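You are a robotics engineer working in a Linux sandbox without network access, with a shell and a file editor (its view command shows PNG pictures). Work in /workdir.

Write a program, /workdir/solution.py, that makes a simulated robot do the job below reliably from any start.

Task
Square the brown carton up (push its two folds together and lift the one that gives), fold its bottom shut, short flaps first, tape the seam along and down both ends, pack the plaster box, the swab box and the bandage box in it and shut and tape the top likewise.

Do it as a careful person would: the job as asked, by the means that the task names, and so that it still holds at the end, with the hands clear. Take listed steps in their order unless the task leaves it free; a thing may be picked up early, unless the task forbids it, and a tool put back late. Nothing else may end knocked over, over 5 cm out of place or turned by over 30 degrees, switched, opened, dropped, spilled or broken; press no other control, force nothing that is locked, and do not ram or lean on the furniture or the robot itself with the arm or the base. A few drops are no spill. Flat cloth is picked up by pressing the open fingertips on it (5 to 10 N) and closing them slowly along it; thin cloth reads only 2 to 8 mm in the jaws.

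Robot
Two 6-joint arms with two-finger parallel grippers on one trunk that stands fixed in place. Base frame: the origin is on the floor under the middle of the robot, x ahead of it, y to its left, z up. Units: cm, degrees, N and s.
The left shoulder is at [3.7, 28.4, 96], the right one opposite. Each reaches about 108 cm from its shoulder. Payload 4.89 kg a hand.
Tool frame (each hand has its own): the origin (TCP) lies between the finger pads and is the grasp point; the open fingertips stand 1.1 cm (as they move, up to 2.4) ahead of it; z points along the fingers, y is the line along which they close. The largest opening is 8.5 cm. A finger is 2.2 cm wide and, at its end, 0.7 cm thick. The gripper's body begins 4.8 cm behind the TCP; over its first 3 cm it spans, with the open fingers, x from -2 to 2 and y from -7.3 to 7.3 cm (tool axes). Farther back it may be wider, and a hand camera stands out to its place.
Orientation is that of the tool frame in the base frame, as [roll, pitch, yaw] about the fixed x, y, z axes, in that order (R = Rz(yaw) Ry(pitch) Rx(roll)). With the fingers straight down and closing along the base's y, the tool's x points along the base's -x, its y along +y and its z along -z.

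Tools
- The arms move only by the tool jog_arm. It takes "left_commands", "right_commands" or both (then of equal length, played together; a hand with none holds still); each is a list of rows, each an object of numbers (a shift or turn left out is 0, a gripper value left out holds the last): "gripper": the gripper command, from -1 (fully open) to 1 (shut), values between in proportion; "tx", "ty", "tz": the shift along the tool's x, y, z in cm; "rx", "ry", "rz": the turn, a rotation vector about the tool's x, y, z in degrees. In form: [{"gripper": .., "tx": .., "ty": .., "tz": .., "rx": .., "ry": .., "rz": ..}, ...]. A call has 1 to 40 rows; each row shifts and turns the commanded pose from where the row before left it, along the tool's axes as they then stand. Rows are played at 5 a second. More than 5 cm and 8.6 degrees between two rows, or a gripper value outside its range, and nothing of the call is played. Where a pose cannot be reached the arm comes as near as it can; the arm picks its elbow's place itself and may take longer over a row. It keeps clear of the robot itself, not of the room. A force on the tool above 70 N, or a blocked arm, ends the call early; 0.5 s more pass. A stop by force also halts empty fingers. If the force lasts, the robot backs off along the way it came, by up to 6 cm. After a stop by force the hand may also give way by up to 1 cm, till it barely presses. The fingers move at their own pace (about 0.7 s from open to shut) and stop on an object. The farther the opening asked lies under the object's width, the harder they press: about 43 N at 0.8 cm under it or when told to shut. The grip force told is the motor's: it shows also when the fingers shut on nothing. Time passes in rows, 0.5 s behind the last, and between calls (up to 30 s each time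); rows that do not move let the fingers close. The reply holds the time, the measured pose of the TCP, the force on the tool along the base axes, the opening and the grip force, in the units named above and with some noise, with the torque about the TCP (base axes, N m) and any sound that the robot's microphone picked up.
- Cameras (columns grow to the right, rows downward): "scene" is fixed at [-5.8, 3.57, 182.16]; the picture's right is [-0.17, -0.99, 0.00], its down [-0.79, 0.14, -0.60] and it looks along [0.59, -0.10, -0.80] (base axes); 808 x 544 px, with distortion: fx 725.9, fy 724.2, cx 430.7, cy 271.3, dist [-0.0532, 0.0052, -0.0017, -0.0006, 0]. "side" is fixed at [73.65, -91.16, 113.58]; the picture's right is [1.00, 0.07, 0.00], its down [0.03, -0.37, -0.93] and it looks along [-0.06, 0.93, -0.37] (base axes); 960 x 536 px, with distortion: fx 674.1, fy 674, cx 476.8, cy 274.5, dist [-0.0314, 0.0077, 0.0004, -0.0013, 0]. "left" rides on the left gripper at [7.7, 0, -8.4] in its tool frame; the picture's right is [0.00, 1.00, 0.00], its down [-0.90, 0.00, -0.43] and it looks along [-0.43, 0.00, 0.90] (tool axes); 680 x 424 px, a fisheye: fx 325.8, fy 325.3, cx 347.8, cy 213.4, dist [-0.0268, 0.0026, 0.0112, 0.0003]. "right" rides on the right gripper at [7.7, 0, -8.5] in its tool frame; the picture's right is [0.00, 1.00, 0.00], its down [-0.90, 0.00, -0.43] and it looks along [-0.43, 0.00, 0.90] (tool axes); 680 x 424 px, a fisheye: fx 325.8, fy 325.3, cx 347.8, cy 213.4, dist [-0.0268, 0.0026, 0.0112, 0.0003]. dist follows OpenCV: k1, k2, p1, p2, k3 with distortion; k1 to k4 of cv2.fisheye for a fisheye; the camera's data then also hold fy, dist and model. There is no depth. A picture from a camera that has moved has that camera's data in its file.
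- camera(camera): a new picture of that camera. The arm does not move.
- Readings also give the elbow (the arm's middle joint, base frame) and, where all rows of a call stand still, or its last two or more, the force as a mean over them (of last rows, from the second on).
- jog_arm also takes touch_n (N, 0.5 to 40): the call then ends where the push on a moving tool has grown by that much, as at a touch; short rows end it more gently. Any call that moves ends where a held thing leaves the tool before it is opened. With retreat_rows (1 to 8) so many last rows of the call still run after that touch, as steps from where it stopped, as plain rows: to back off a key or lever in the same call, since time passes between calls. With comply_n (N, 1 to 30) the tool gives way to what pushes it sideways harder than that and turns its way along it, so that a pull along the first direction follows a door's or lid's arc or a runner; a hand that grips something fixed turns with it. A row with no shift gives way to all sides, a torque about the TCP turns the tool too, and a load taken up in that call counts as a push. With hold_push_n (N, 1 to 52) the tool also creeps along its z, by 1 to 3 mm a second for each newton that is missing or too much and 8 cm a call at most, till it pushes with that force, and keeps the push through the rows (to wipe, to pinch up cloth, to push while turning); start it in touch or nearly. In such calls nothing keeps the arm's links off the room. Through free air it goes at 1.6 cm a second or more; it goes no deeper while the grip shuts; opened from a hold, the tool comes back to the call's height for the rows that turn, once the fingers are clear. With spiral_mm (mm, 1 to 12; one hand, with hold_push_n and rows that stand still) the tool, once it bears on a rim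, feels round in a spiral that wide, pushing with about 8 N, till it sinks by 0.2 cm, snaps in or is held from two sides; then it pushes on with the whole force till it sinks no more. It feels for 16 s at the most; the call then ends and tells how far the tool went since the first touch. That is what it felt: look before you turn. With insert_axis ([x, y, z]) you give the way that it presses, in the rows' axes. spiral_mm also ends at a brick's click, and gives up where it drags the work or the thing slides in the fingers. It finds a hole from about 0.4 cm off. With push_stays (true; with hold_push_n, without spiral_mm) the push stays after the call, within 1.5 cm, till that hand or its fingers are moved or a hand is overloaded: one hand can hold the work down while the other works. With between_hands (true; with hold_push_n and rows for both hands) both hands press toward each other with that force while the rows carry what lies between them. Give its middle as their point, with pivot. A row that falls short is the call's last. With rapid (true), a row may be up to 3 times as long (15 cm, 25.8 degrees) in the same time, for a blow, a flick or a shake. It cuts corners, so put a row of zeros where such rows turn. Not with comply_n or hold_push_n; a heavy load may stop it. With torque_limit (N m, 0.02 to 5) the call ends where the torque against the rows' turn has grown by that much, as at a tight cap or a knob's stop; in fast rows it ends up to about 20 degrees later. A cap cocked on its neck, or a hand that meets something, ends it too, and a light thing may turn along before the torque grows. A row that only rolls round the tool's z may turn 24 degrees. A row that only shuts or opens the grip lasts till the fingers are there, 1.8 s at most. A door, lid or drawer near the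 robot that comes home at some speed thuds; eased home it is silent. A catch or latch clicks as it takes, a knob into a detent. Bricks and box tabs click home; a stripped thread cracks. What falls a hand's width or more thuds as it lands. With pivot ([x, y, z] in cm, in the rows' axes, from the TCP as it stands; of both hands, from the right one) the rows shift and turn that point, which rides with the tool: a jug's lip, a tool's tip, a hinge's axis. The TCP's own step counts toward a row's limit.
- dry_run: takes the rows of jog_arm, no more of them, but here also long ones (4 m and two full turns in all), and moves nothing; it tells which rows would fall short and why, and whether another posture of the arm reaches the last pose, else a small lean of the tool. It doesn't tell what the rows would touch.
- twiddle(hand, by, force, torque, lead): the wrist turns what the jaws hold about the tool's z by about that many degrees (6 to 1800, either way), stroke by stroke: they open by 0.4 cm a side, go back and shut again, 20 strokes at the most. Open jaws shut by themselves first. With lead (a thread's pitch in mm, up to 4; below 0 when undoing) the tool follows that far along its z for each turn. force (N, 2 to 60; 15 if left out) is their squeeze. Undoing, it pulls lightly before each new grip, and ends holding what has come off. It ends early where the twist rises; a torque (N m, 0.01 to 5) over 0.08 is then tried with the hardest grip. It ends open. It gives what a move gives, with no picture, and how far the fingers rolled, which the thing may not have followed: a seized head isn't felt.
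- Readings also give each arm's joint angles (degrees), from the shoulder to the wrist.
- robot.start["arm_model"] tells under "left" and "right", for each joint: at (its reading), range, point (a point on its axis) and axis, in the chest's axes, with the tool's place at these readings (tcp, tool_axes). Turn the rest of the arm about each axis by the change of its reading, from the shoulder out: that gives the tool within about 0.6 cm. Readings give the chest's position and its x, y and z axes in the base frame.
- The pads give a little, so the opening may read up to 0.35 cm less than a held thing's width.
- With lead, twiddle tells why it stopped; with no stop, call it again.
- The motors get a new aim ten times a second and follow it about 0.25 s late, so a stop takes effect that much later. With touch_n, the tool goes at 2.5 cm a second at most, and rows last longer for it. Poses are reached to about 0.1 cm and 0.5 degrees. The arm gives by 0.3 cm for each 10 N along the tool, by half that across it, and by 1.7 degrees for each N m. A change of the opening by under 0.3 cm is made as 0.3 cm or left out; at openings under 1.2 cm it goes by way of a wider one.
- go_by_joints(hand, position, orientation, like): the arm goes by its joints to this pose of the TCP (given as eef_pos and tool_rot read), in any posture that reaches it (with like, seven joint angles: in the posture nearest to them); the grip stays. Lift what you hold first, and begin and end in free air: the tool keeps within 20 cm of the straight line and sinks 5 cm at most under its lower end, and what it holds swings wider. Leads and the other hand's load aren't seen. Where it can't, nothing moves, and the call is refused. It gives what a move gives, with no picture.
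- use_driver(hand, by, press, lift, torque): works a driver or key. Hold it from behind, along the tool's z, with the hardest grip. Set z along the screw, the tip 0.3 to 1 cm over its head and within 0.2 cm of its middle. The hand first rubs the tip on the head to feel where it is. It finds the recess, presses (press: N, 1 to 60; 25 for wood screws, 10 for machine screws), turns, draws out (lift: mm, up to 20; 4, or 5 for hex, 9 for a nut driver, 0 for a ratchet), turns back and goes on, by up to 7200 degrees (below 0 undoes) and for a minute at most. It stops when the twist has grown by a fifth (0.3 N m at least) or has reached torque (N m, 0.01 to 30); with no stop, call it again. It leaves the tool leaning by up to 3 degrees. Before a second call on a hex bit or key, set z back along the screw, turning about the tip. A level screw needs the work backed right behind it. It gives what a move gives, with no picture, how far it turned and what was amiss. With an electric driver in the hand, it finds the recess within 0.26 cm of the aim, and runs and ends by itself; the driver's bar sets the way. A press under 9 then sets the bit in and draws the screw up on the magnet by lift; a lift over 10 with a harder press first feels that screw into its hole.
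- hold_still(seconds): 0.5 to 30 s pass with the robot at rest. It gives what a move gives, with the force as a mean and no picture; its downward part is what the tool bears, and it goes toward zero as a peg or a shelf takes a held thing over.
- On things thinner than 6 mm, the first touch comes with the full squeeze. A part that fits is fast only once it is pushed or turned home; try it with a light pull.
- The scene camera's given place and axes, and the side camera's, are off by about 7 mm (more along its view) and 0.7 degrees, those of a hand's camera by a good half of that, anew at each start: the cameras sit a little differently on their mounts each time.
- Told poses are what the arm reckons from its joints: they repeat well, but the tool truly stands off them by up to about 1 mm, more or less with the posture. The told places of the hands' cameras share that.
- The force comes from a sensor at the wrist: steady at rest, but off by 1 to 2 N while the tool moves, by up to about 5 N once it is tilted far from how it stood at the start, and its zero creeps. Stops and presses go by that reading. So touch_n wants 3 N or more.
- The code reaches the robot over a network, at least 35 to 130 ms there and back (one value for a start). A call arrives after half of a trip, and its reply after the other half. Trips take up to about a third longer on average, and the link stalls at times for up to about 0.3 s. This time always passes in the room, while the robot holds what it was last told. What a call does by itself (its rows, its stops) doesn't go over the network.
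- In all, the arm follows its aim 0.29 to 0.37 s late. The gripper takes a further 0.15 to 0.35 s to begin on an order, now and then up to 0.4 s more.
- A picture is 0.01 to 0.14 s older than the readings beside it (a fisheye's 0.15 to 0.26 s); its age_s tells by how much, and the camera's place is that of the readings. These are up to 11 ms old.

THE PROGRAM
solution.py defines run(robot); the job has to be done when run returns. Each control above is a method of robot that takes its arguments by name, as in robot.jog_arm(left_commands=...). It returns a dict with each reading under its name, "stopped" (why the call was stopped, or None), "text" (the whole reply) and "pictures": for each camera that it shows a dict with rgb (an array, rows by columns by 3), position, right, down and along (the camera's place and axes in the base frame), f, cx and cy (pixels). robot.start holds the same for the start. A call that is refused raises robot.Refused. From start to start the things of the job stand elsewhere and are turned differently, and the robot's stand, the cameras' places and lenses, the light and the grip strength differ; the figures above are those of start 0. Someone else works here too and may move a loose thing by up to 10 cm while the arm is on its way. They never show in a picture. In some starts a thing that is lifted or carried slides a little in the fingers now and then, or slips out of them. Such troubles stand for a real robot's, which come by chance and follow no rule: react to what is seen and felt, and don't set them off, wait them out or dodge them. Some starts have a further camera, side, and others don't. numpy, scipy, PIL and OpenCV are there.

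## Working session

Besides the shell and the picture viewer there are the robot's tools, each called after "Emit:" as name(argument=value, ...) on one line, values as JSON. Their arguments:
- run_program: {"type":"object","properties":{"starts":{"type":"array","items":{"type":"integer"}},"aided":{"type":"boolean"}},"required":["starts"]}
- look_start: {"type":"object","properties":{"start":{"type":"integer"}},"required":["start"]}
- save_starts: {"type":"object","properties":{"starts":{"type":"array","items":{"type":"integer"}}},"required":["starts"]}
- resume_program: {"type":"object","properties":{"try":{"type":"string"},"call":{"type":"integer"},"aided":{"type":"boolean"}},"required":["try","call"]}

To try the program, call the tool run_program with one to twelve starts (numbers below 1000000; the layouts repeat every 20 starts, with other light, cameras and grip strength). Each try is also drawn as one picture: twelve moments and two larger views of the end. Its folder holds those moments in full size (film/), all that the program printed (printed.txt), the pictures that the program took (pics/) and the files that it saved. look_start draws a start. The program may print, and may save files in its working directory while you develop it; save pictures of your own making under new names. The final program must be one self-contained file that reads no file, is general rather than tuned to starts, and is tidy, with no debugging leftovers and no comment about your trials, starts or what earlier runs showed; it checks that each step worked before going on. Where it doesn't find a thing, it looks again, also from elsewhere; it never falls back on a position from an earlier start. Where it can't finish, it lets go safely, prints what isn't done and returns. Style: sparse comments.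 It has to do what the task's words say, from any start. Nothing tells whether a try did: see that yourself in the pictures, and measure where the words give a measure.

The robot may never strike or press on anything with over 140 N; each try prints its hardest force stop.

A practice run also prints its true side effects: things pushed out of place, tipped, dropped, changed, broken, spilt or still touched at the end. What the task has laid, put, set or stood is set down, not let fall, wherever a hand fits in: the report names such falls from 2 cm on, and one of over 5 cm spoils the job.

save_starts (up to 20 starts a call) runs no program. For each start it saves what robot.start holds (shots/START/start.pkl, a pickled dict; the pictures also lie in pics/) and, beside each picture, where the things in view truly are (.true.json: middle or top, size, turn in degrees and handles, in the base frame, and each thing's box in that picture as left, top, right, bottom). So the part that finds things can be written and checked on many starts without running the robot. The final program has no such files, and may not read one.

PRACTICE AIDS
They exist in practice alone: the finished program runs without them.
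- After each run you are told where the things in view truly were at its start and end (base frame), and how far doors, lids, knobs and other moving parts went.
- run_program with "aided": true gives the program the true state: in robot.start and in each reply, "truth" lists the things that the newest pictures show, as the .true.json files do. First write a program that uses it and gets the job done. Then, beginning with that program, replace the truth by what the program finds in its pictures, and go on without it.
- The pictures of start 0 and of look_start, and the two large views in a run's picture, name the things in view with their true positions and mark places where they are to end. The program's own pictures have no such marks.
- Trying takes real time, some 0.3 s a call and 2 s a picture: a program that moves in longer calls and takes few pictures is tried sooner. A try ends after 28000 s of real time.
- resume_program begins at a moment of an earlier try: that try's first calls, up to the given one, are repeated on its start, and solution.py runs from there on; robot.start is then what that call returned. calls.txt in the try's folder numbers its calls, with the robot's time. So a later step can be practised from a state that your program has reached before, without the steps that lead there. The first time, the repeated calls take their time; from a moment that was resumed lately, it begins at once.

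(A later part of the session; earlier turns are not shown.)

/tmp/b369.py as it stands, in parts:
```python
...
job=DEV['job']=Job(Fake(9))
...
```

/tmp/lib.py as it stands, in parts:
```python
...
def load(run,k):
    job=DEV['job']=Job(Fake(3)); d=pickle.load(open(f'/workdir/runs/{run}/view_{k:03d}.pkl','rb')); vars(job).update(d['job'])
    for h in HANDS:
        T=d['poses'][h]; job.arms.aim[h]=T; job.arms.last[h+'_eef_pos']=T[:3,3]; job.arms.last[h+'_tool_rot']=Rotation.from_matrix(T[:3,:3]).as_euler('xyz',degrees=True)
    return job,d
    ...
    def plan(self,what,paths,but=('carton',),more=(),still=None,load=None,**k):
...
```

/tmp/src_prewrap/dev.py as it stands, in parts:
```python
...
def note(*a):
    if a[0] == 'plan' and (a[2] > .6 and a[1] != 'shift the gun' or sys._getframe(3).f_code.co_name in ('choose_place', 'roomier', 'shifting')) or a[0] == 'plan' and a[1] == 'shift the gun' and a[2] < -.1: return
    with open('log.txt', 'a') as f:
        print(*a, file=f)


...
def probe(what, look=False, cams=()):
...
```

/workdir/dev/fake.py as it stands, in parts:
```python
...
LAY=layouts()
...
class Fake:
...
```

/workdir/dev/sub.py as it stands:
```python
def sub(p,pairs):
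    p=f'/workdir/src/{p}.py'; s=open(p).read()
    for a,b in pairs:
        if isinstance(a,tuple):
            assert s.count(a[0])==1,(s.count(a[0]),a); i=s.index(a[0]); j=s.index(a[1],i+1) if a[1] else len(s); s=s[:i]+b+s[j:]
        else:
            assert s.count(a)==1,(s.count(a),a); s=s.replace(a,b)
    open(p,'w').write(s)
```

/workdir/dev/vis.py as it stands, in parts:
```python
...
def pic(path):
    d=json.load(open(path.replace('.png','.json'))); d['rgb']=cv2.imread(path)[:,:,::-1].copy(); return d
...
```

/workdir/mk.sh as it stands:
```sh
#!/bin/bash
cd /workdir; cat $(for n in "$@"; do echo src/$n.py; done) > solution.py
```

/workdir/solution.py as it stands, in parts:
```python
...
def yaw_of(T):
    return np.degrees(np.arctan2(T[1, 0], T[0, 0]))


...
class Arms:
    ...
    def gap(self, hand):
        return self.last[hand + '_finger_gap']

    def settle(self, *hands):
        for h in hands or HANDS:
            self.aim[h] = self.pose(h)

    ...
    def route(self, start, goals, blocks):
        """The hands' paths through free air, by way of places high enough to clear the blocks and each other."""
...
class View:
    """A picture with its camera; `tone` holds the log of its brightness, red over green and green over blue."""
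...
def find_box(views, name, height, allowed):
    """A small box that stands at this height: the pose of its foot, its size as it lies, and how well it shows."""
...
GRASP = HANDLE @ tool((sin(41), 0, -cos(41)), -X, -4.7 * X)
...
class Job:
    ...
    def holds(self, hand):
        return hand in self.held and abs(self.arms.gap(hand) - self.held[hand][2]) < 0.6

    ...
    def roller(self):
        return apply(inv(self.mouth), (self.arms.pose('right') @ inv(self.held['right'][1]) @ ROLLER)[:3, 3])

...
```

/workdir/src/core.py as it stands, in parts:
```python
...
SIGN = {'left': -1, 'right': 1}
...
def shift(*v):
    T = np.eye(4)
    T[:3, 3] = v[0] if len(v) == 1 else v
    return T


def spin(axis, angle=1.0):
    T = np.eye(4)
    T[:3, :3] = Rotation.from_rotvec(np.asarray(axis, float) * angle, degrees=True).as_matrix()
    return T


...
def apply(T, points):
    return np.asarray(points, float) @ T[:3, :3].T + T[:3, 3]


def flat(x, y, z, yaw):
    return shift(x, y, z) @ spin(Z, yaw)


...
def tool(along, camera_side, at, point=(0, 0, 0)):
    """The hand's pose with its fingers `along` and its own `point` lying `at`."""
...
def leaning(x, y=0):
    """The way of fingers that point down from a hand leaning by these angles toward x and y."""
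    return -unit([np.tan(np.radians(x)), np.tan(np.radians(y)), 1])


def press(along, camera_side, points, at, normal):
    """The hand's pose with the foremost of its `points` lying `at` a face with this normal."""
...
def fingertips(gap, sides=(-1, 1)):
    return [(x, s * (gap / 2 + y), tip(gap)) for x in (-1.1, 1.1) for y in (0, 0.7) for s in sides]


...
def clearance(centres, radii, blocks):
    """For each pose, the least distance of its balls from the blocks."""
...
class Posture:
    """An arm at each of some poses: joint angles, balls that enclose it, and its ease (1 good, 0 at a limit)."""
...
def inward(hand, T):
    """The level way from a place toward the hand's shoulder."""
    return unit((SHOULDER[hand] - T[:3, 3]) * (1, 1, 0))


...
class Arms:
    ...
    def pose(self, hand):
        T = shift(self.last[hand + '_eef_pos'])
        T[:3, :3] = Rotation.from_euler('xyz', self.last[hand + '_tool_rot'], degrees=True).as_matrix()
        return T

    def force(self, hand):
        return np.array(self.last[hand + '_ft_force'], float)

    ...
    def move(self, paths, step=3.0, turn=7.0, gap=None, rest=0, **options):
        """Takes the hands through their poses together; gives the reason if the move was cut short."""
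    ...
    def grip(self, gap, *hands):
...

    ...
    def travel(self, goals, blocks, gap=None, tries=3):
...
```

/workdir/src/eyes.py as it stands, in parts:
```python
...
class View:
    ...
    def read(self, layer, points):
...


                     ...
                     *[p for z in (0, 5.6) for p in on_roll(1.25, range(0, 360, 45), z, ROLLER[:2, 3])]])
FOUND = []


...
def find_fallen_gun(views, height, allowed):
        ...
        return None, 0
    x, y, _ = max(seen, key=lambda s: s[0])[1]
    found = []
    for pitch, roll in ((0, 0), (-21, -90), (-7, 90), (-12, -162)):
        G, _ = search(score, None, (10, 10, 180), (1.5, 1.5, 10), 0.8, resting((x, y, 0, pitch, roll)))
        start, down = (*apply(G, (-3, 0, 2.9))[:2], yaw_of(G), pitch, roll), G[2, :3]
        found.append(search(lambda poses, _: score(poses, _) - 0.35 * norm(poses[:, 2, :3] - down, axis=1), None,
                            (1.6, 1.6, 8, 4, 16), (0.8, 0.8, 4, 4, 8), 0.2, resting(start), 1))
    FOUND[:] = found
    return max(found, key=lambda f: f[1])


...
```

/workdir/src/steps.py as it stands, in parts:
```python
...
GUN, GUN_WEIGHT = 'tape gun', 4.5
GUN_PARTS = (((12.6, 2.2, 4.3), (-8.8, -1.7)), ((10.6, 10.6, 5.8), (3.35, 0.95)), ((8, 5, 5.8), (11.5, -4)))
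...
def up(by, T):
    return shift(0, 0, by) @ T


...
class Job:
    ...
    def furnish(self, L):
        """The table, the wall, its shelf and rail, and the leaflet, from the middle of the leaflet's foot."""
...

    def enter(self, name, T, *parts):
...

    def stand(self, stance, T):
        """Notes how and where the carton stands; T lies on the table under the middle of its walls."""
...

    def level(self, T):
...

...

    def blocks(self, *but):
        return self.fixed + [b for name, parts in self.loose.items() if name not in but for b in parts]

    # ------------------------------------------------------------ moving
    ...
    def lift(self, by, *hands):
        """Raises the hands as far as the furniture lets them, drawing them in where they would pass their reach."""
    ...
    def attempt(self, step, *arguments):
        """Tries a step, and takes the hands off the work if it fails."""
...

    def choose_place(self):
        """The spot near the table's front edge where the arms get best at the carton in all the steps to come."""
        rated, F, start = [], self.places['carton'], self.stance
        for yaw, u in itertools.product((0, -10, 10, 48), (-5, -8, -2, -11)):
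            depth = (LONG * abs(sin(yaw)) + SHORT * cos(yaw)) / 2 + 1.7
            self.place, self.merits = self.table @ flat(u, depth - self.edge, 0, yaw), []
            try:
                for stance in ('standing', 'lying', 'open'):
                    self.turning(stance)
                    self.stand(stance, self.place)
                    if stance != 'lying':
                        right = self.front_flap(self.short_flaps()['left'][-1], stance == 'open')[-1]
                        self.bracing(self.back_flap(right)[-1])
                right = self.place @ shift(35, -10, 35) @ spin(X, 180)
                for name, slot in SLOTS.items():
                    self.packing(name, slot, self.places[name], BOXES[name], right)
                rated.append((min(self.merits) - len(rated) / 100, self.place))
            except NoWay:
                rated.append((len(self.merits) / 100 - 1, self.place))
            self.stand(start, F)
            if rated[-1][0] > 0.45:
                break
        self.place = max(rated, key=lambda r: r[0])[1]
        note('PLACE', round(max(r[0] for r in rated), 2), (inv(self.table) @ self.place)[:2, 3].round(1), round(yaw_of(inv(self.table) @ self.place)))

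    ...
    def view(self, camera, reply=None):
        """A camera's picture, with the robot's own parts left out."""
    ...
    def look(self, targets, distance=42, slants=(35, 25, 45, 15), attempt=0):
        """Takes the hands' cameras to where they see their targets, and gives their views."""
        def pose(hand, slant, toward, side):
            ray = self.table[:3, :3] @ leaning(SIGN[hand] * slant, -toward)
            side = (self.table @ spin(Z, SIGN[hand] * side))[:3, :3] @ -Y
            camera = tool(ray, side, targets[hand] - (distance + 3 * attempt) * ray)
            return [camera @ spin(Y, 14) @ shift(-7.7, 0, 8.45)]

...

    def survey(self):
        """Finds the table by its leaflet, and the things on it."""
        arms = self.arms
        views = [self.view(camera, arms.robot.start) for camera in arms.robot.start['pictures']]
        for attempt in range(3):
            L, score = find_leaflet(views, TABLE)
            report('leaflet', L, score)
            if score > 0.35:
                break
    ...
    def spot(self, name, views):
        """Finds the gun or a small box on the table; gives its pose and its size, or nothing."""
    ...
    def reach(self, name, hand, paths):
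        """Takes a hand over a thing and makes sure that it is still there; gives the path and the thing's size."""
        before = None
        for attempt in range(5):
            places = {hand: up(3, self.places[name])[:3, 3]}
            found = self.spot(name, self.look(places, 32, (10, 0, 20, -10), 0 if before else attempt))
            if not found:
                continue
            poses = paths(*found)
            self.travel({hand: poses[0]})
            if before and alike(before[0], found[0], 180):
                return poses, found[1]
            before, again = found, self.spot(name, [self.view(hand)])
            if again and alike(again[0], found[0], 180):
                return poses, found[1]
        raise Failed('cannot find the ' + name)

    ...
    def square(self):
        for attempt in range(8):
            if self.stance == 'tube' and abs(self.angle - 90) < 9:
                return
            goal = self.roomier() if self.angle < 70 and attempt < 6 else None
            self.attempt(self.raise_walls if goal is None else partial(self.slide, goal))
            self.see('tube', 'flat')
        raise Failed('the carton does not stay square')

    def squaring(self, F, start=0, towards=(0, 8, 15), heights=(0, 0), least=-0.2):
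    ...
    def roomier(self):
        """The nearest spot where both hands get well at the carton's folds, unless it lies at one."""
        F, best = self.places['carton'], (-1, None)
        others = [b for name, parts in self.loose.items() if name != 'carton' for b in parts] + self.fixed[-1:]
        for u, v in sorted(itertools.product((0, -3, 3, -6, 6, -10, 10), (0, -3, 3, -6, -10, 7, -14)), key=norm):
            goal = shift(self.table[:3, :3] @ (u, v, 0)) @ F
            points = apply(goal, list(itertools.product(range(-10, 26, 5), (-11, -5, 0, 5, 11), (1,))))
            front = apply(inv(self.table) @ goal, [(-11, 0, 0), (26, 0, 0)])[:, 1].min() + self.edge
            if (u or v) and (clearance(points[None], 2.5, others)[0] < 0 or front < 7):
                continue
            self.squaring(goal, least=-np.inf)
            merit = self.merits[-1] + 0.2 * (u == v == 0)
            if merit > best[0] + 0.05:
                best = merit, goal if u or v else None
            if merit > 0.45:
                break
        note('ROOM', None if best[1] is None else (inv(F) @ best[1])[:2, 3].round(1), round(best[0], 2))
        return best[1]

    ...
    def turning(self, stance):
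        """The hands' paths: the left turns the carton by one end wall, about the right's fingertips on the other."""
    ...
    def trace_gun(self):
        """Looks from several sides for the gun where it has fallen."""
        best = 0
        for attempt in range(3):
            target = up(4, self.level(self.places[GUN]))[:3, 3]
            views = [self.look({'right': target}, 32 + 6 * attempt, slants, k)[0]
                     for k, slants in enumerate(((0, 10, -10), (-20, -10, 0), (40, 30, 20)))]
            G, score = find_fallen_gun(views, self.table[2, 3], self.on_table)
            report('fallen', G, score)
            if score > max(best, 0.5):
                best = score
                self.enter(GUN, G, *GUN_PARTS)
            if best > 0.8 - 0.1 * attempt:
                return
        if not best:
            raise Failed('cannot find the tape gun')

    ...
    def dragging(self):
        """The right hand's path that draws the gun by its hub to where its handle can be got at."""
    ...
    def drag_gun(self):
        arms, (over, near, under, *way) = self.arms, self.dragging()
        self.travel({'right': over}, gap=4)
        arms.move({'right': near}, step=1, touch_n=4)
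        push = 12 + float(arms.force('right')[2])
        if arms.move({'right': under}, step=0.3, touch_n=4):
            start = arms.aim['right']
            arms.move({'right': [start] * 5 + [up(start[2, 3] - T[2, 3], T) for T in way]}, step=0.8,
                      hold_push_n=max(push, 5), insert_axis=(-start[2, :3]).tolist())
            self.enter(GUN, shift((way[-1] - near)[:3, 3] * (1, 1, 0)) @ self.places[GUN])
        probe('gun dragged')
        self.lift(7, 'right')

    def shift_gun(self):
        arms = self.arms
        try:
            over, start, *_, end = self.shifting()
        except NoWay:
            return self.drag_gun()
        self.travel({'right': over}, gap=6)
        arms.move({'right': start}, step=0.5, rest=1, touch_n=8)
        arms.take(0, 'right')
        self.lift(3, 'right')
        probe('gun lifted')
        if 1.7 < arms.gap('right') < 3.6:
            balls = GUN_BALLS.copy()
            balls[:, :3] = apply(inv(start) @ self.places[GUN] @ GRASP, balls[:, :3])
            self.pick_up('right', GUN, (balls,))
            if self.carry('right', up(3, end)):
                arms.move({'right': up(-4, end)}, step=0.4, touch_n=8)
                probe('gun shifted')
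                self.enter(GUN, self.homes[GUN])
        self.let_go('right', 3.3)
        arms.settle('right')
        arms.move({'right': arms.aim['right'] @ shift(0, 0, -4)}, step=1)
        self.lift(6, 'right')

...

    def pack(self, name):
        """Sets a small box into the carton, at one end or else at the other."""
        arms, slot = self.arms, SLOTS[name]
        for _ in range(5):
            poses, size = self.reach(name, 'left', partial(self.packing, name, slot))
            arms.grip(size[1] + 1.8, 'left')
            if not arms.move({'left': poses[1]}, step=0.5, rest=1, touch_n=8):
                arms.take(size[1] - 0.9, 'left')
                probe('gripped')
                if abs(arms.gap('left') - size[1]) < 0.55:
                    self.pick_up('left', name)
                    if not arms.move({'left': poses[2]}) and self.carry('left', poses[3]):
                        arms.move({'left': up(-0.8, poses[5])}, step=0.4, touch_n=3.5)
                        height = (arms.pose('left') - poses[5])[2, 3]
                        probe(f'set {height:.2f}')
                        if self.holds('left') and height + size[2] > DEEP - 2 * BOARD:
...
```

```bash
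cd /workdir; python3 - <<'E'
exec(open('/workdir/dev/sub.py').read())
sub('eyes',[("    FOUND[:] = found\n",""),("FOUND = []\n","")])
E
cat src/t8.py src/t1.py; cat > /tmp/d369.py <<'E'
__name__='x'
exec(open('/tmp/b369.py').read())
job.stand('capped',job.level(flat(72.2,-15.3,72,-42))); print((inv(job.table)@job.places['carton'])[:2,3], job.edge)
job.homes[GUN]=job.table@flat(33,-14,0,80)
def setp(h,T):
    job.arms.aim[h]=T; job.arms.last[h+'_eef_pos']=T[:3,3]; job.arms.last[h+'_tool_rot']=Rotation.from_matrix(T[:3,:3]).as_euler('xyz',degrees=True)
setp('left',job.mouth@press(leaning(-30,35),spin(Z,30)[:3,1],fingertips(0),np.array([-5,5.6,0]),Z))
for u,v,z,r,p,y in ((10,-6.4,5,-90,-21,5),(5.5,-5.1,5,-90,-21,-5),(6.6,-1.1,6.9,-156,-11,10),(25.2,-11.2,5,-90,-21,4),(19,-6.4,5,-90,-21,5),(38,-14,5,-90,-21,5)):
    G=job.table@shift(u,v,z)@spin(Z,y)@spin(Y,p)@spin(X,r); job.enter(GUN,G,*GUN_PARTS)
    for f in (job.shifting,job.dragging):
        try: P=f(); print((u,v,r),f.__name__,round(job.merits[-1],2),job.picks['right'],[apply(inv(job.table),T[:3,3]).round(0).tolist() for T in (P[1],P[-1])])
        except NoWay as e: print((u,v,r),f.__name__,'NO',round(job.merits[-1],2))
E
time python3 /tmp/d369.py
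```

```text
plain_carry, plain_bring = Job.carry, Job.bring_gun


def bring_gun(job):
    arms, hand = job.arms, 'right'
    n = DEV['drops'] = DEV.get('drops', 0) + 1
    note('GOT IT', n, arms.last['time'])
    if n > 3:
        raise SystemExit
    rng = np.random.default_rng(int(abs(arms.robot.start['pictures']['scene']['position'][0]) * 100 + .5) + 1000 * n)
    k = int(rng.integers(3, 16))
    arms.settle(hand)
    path = arms.route(arms.aim, {hand: job.gun(14.5, 3, -80)}, job.blocks())[1][hand]
    arms.move({hand: path[:k]}, step=4, turn=8.3)
    G = arms.pose(hand) @ inv(GRASP)
    arms.move({hand: path[k]}, gap=2.9, rest=6)
    arms.grip(0, hand)
    note('DROP k', k, 'tilt', round(np.degrees(np.arccos(G[2, 2]))), 'from', apply(inv(job.table), G[:3, 3]).round(), arms.gap(hand))
    job.places[GUN] = job.level(shift(arms.aim[hand][:3, 3]))
    return False


Job.bring_gun = bring_gun
first_run = run


def run(robot):
    try:
        first_run(robot)
    except SystemExit:
        pass


plain_run, plain_init, plain_give_up = run, Job.__init__, Job.give_up


def init(job, robot):
    DEV['job'] = job
    plain_init(job, robot)


def give_up(job):
    probe('failed', cams=['scene', 'left', 'right'])
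    note('FAILED')
    plain_give_up(job)


Job.__init__, Job.give_up = init, give_up


def run(robot):
    plain_run(robot)
    print(DEV['job'].arms.last['time'], DEV['job'].stance)
[ -7.08 -19.96] 29.999999999999996
(10, -6.4, -90) shifting -0.0 ((90, -35), -7, -20, 1) [[3.0, -4.0, 4.0], [26.0, -14.0, 7.0]]
(10, -6.4, -90) dragging 0.4 (-1, -30, 25) [[13.0, -2.0, 16.0], [42.0, -17.0, 14.0]]
(5.5, -5.1, -90) shifting NO -1.27
(5.5, -5.1, -90) dragging 0.43 (-1, -15, 35) [[9.0, -2.0, 17.0], [43.0, -19.0, 14.0]]
(6.6, -1.1, -156) shifting NO -1.34
(6.6, -1.1, -156) dragging 0.22 (-1, -15, 35) [[10.0, 1.0, 15.0], [43.0, -19.0, 13.0]]
(25.2, -11.2, -90) shifting 0.49 ((90, -35), -7, 0, 1) [[18.0, -9.0, 4.0], [27.0, -18.0, 7.0]]
(25.2, -11.2, -90) dragging 1.0 (-1, -30, 45) [[28.0, -8.0, 17.0], [42.0, -18.0, 14.0]]
(19, -6.4, -90) shifting 0.45 ((90, -35), -7, 0, 1) [[12.0, -4.0, 4.0], [27.0, -18.0, 7.0]]
(19, -6.4, -90) dragging 0.51 (-1, -15, 45) [[22.0, -3.0, 17.0], [43.0, -18.0, 14.0]]
(38, -14, -90) shifting 0.33 ((90, -35), -12.5, 0, -1) [[26.0, -12.0, 2.0], [22.0, -20.0, 7.0]]
(38, -14, -90) dragging -0.07 (-1, -30, 45) [[41.0, -11.0, 17.0], [42.0, -18.0, 14.0]]
real	0m11.559s
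user	0m11.609s
sys	0m0.083s
```

```bash
cd /workdir; cat > /tmp/e3.py <<'E'
exec(open('/workdir/dev/sub.py').read())
sub('steps',[
(("        def pose(hand, slant, toward, side):","    def survey(self):"),'''        def pose(hand, draw, slant, toward, side):
            ray = self.table[:3, :3] @ leaning(SIGN[hand] * slant, -toward)
            side = (self.table @ spin(Z, SIGN[hand] * side))[:3, :3] @ -Y
            camera = tool(ray, side, targets[hand] - (distance + 3 * attempt) * ray)
            return [shift(draw * inward(hand, camera)) @ camera @ spin(Y, 14) @ shift(-7.7, 0, 8.45)]

        towards = ((15, 25, 5, 35), (35, 30, 40, 20), (0, 5, -5, 15))[attempt % 3]
        for draw in (0, 10, 20):
            choices = {h: (partial(pose, h, draw), slants, towards, (0, 45, -45, 90, -90)) for h in targets}
            try:
                self.travel({h: p[0] for h, p in self.plan('look', choices, but=(), least=-1).items()}, gap=8.5)
                break
            except Failed as trouble:
                probe('TROUBLE looking ' + str(trouble))
                self.arms.grip(8.5, *targets)
                if not isinstance(trouble, NoWay):
                    break
        return [self.view(h) for h in targets]

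'''),
("""            if score > max(best, 0.5):""","""            if score > max(best, 0.43):"""),
("best > 0.8 - 0.1 * attempt","best > 0.7 - 0.15 * attempt"),
("""            found = self.spot(name, self.look(places, 32, (10, 0, 20, -10), 0 if before else attempt))
""","""            views = self.look(places, 32, (10, 0, 20, -10), 0 if before else attempt)
            for other in BOXES if name in BOXES else ():
                if other != name and other in self.loose:
                    self.spot(other, views)
            found = self.spot(name, views)
"""),
("""    def blocks(self, *but):
        return self.fixed + [b for name, parts in self.loose.items() if name not in but for b in parts]
""","""    def others(self, *but):
        return [b for name, parts in self.loose.items() if name not in but for b in parts]

    def blocks(self, *but):
        return self.fixed + self.others(*but)
"""),
("""        others = [b for name, parts in self.loose.items() if name != 'carton' for b in parts] + self.fixed[-1:]
""","""        others = self.others('carton') + self.fixed[-1:]
"""),
(("        arms.move({'right': near}, step=1, touch_n=4)","    def shift_gun(self):"),'''        self.drag('right', GUN, near, under, way, 12)

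'''),
("""        arms, (over, near, under, *way) = self.arms, self.dragging()
""","""        over, near, under, *way = self.dragging()
"""),
("""    def choose_place(self):""",'''    def drag(self, hand, name, near, under, way, push):
        """Feels for a thing's top between two poses, and draws it along under the fingertips."""
        arms = self.arms
        arms.move({hand: near}, step=1, touch_n=4)
        push += float(arms.force(hand)[2])
        if arms.move({hand: under}, step=0.3, touch_n=4):
            start = arms.aim[hand]
            arms.move({hand: [start] * 5 + [up(start[2, 3] - T[2, 3], T) for T in way]}, step=0.8, rest=1,
                      hold_push_n=max(push, 5), insert_axis=(-start[2, :3]).tolist())
            self.enter(name, shift((way[-1] - near)[:3, 3] * (1, 1, 0)) @ self.places[name])
        probe(name + ' dragged')
        self.lift(7, hand)

    def choose_place(self):'''),
("""    def pack(self, name):
""",'''    def finger_room(self, name, I, size):
        """How much room the fingers have to spare on both sides of a small box at I."""
        points = [(x, s * (size[1] / 2 + 1.4), 2) for x in np.linspace(-3, 3, 7) for s in (-1, 1)]
        return clearance(apply(I, points)[None], 0.6, self.others(name) + self.fixed[-1:])[0]

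    def make_room(self, name, size):
        """Draws a small box away from its neighbours, by the shortest free way."""
        I = self.places[name]
        corners = list(itertools.product(np.linspace(-1, 1, 7) * size[0] / 2, (-size[1] / 2, size[1] / 2), (2,)))

        def worth(by):
            room = clearance(np.array([apply(shift(t * by) @ I, corners) for t in np.linspace(0, 1, 6)]), 0,
                             self.others(name) + self.fixed[-1:])
            brink = apply(inv(self.table) @ shift(by) @ I, corners)[:, 1].min() + self.edge - 1
            return (min(self.finger_room(name, shift(by) @ I, size), brink, 1.5)
                    + 2 * min(room.min() - min(room[0], 0.3), 0) - norm(by) / 10)

        def path(side, lean):
            T = I @ press(leaning(lean), side * X, fingertips(2), size[2] * Z, Z)
            return [up(6, T), up(1.5, T), up(-1, T), shift(by) @ T]

        by = max((r * (I @ spin(Z, a))[:3, 0] for r in (2, 4, 6, 8, 10) for a in range(0, 360, 30)), key=worth)
        over, near, under, end = self.plan('move the ' + name, {'left': (path, (1, -1), (0, 15, -15))}, [name])['left']
        self.travel({'left': over}, gap=2)
        self.drag('left', name, near, under, [end], 6)

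    def pack(self, name):
'''),
("""        for _ in range(5):
            poses, size = self.reach(name, 'left', partial(self.packing, name, slot))
            arms.grip(size[1] + 1.8, 'left')
            if not arms.move({'left': poses[1]}, step=0.5, rest=1, touch_n=8):
""","""        for attempt in range(8):
            poses, size = self.reach(name, 'left', partial(self.packing, name, slot))
            if attempt % 2 == 0 and self.finger_room(name, self.places[name], size) < 0:
                self.attempt(self.make_room, name, size)
                continue
            arms.grip(size[1] + 1.8, 'left')
            if not arms.move({'left': poses[1]}, step=0.5, rest=1, touch_n=8):
"""),
])
E
python3 /tmp/e3.py; cat > /tmp/f.py <<'E'
exec(open('/tmp/lib.py').read())
print(list(LAY[0])[:3] if isinstance(LAY[0],dict) else type(LAY[0]))
out=[]
for i in range(20):
    job=DEV['job']=Job(Fake(i)); job.furnish(pickle.load(open('/workdir/dev/leaflets.pkl','rb'))[i])
    for n,s in BOXES.items():
        t=LAY[i][n]; job.enter(n,flat(*t['centre'][:2],72,t['yaw']),(s,(0,0)))
    r=[]
    for n,s in BOXES.items(): r.append(round(float(job.finger_room(n,job.places[n],s)),1)); del job.loose[n]
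    out.append((i,r[:2]))
print(out)
E
python3 /tmp/f.py
```

```text
['brown carton', 'plaster box', 'brown carton inside']
[(0, [2.6, 5.9]), (1, [6.0, 4.4]), (2, [1.6, 3.0]), (3, [2.7, 1.9]), (4, [1.0, 6.8]), (5, [4.9, 2.3]), (6, [3.7, 4.3]), (7, [1.6, 3.1]), (8, [1.4, 1.1]), (9, [2.9, 1.2]), (10, [4.2, 1.1]), (11, [2.5, 7.2]), (12, [3.0, 1.5]), (13, [2.0, 1.1]), (14, [5.2, 4.6]), (15, [2.8, 4.3]), (16, [3.6, 2.6]), (17, [2.6, 4.8]), (18, [2.6, 0.3]), (19, [2.8, 3.2])]
```

```bash
cd /workdir; cat > /tmp/g.py <<'E'
exec(open('/workdir/dev/vis.py').read())
for f in sorted(glob.glob('/workdir/runs/061_start364/pics/*_left.png'))[1:14]:
    T,size,score=find_box([View(pic(f))],'swab box',72,lambda m:True)
    print(f[-12:-9],None if T is None else (T[:2,3].round(1).tolist(),round(yaw_of(T)),round(float(score),2)),end=' | ')
E
python3 /tmp/g.py; echo; awk '$4=="camera" && $2>150 && $2<330 {printf "%s:%d ", $1,$2}' runs/061_start364/calls.txt
cat > src/t10.py <<'E'


plain_put_back, plain_open_out = Job.put_back, Job.open_out


def dice(job):
    return np.random.default_rng(int(abs(job.arms.robot.start['pictures']['scene']['position'][0]) * 100 + .5))


def put_back(job, hand):
    arms = job.arms
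    if job.held[hand][0] == GUN and not DEV.get('dropped') and arms.last['time'] > 150 and job.holds(hand) and abs(job.roller()[0] - 10) < 2:
        DEV['dropped'] = k = int(dice(job).integers(1, 12))
        arms.settle(hand)
        path = arms.route(arms.aim, {hand: up(5, job.homes[GUN] @ job.held[hand][1])}, job.blocks())[1][hand]
        arms.move({hand: path[:k]}, step=4, turn=8.3)
        G = arms.pose(hand) @ inv(GRASP)
        arms.move({hand: path[k]}, gap=2.9, rest=6)
        arms.grip(0, hand)
        note('DROP k', k, 'tilt', round(np.degrees(np.arccos(G[2, 2]))), 'from', apply(inv(job.table), G[:3, 3]).round(), arms.gap(hand))
        job.places[GUN] = job.level(shift(arms.aim[hand][:3, 3]))
    return plain_put_back(job, hand)


def open_out(job):
    plain_open_out(job)
    views = job.look({'left': up(3, job.places['swab box'])[:3, 3]}, 36, (10, 0, 20))
    for n in BOXES: job.spot(n, views)
    I, P = job.places['swab box'], job.places['plaster box']
    s = np.sign((inv(P) @ I)[1, 3])
    reach = np.abs((inv(P) @ I)[1, :2]) @ (4.25, 2.75)
    by = apply(P, (np.clip((inv(P) @ I)[0, 3], -2, 2), s * (2.75 + reach + 0.2), 0)) - I[:3, 3]
    def path(side, lean):
        T = I @ press(leaning(lean), side * X, fingertips(2), 3.8 * Z, Z)
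        return [up(6, T), up(1.5, T), up(-1, T), shift(by) @ T]
    over, near, under, end = job.plan('crowd', {'left': (path, (1, -1), (0, 15, -15))}, ['swab box'], least=-9)['left']
    note('CROWD', by.round(1))
    job.travel({'left': over}, gap=2)
    job.drag('left', 'swab box', near, under, [end], 6)


Job.put_back, Job.open_out = put_back, open_out
E
./mk.sh core eyes steps dev t1 t10; python3 -c "
import ast;ast.parse(open('/workdir/solution.py').read())"
```

```text
002 ([49.5, 2.0], 45, 0.83) | 007 ([49.7, 1.9], 45, 0.85) | 037 ([49.8, 1.9], 45, 0.85) | 053 ([49.8, 2.0], 46, 0.85) | 071 None | 084 None | 115 ([49.9, 1.9], 44, 0.78) | 129 ([49.8, 2.0], 45, 0.85) | 143 ([47.9, 3.6], 47, 0.85) | 150 ([48.0, 3.6], 47, 0.85) | 153 ([47.6, 3.7], 47, 0.8) | 155 ([47.4, 3.7], 45, 0.7) | 161 None | 
52:156 53:156 55:161 57:165 63:182 89:251 90:251 101:279 102:279 113:307 114:308 119:323 120:323 122:329 
```

```bash
cd /workdir; cat > /tmp/h.py <<'E'
exec(open('/tmp/lib.py').read())
for i in (4,9,15,18,0):
    job=DEV['job']=Job(Fake(i)); job.furnish(pickle.load(open('/workdir/dev/leaflets.pkl','rb'))[i]); job.edge=29.6
    for n,s in BOXES.items():
        t=LAY[i][n]; job.enter(n,flat(*t['centre'][:2],72,t['yaw']),(s,(0,0)))
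    t=LAY[i]['brown carton']; job.stand('tube',flat(*t['centre'][:2],72,t['yaw'])); job.choose_place()
    job.stand('lying',job.place); st,P=job.turning('open')
    po=Posture('left',P['left']); print(i,(inv(job.table)@job.place)[:2,3].round(1),round(job.merits[-1],2),job.picks['left'],{n[:4]:round(float(po.room(job.loose[n]).min()),1) for n in BOXES},'lowest',round(float((po.centres[...,2]-po.radii).min()-72),1))
E
python3 /tmp/h.py
```

```text
4 [ -8.  -18.6] 0.72 ((35, 0), 55) {'plas': 3.2, 'swab': 2.6, 'band': 9.6} lowest 5.8
9 [ -8.  -20.4] 1.0 ((35, 0), 55) {'plas': 3.9, 'swab': 3.3, 'band': 6.9} lowest 5.4
15 [ -8.  -20.4] 1.0 ((35, 0), 55) {'plas': 3.7, 'swab': 3.7, 'band': 6.8} lowest 5.5
18 [ -8.  -20.4] 0.9 ((35, 0), 55) {'plas': 3.3, 'swab': 2.7, 'band': 8.5} lowest 5.4
0 [-11.  -20.4] 0.88 ((35, 0), 55) {'plas': 3.5, 'swab': 2.6, 'band': 9.6} lowest 5.8
```

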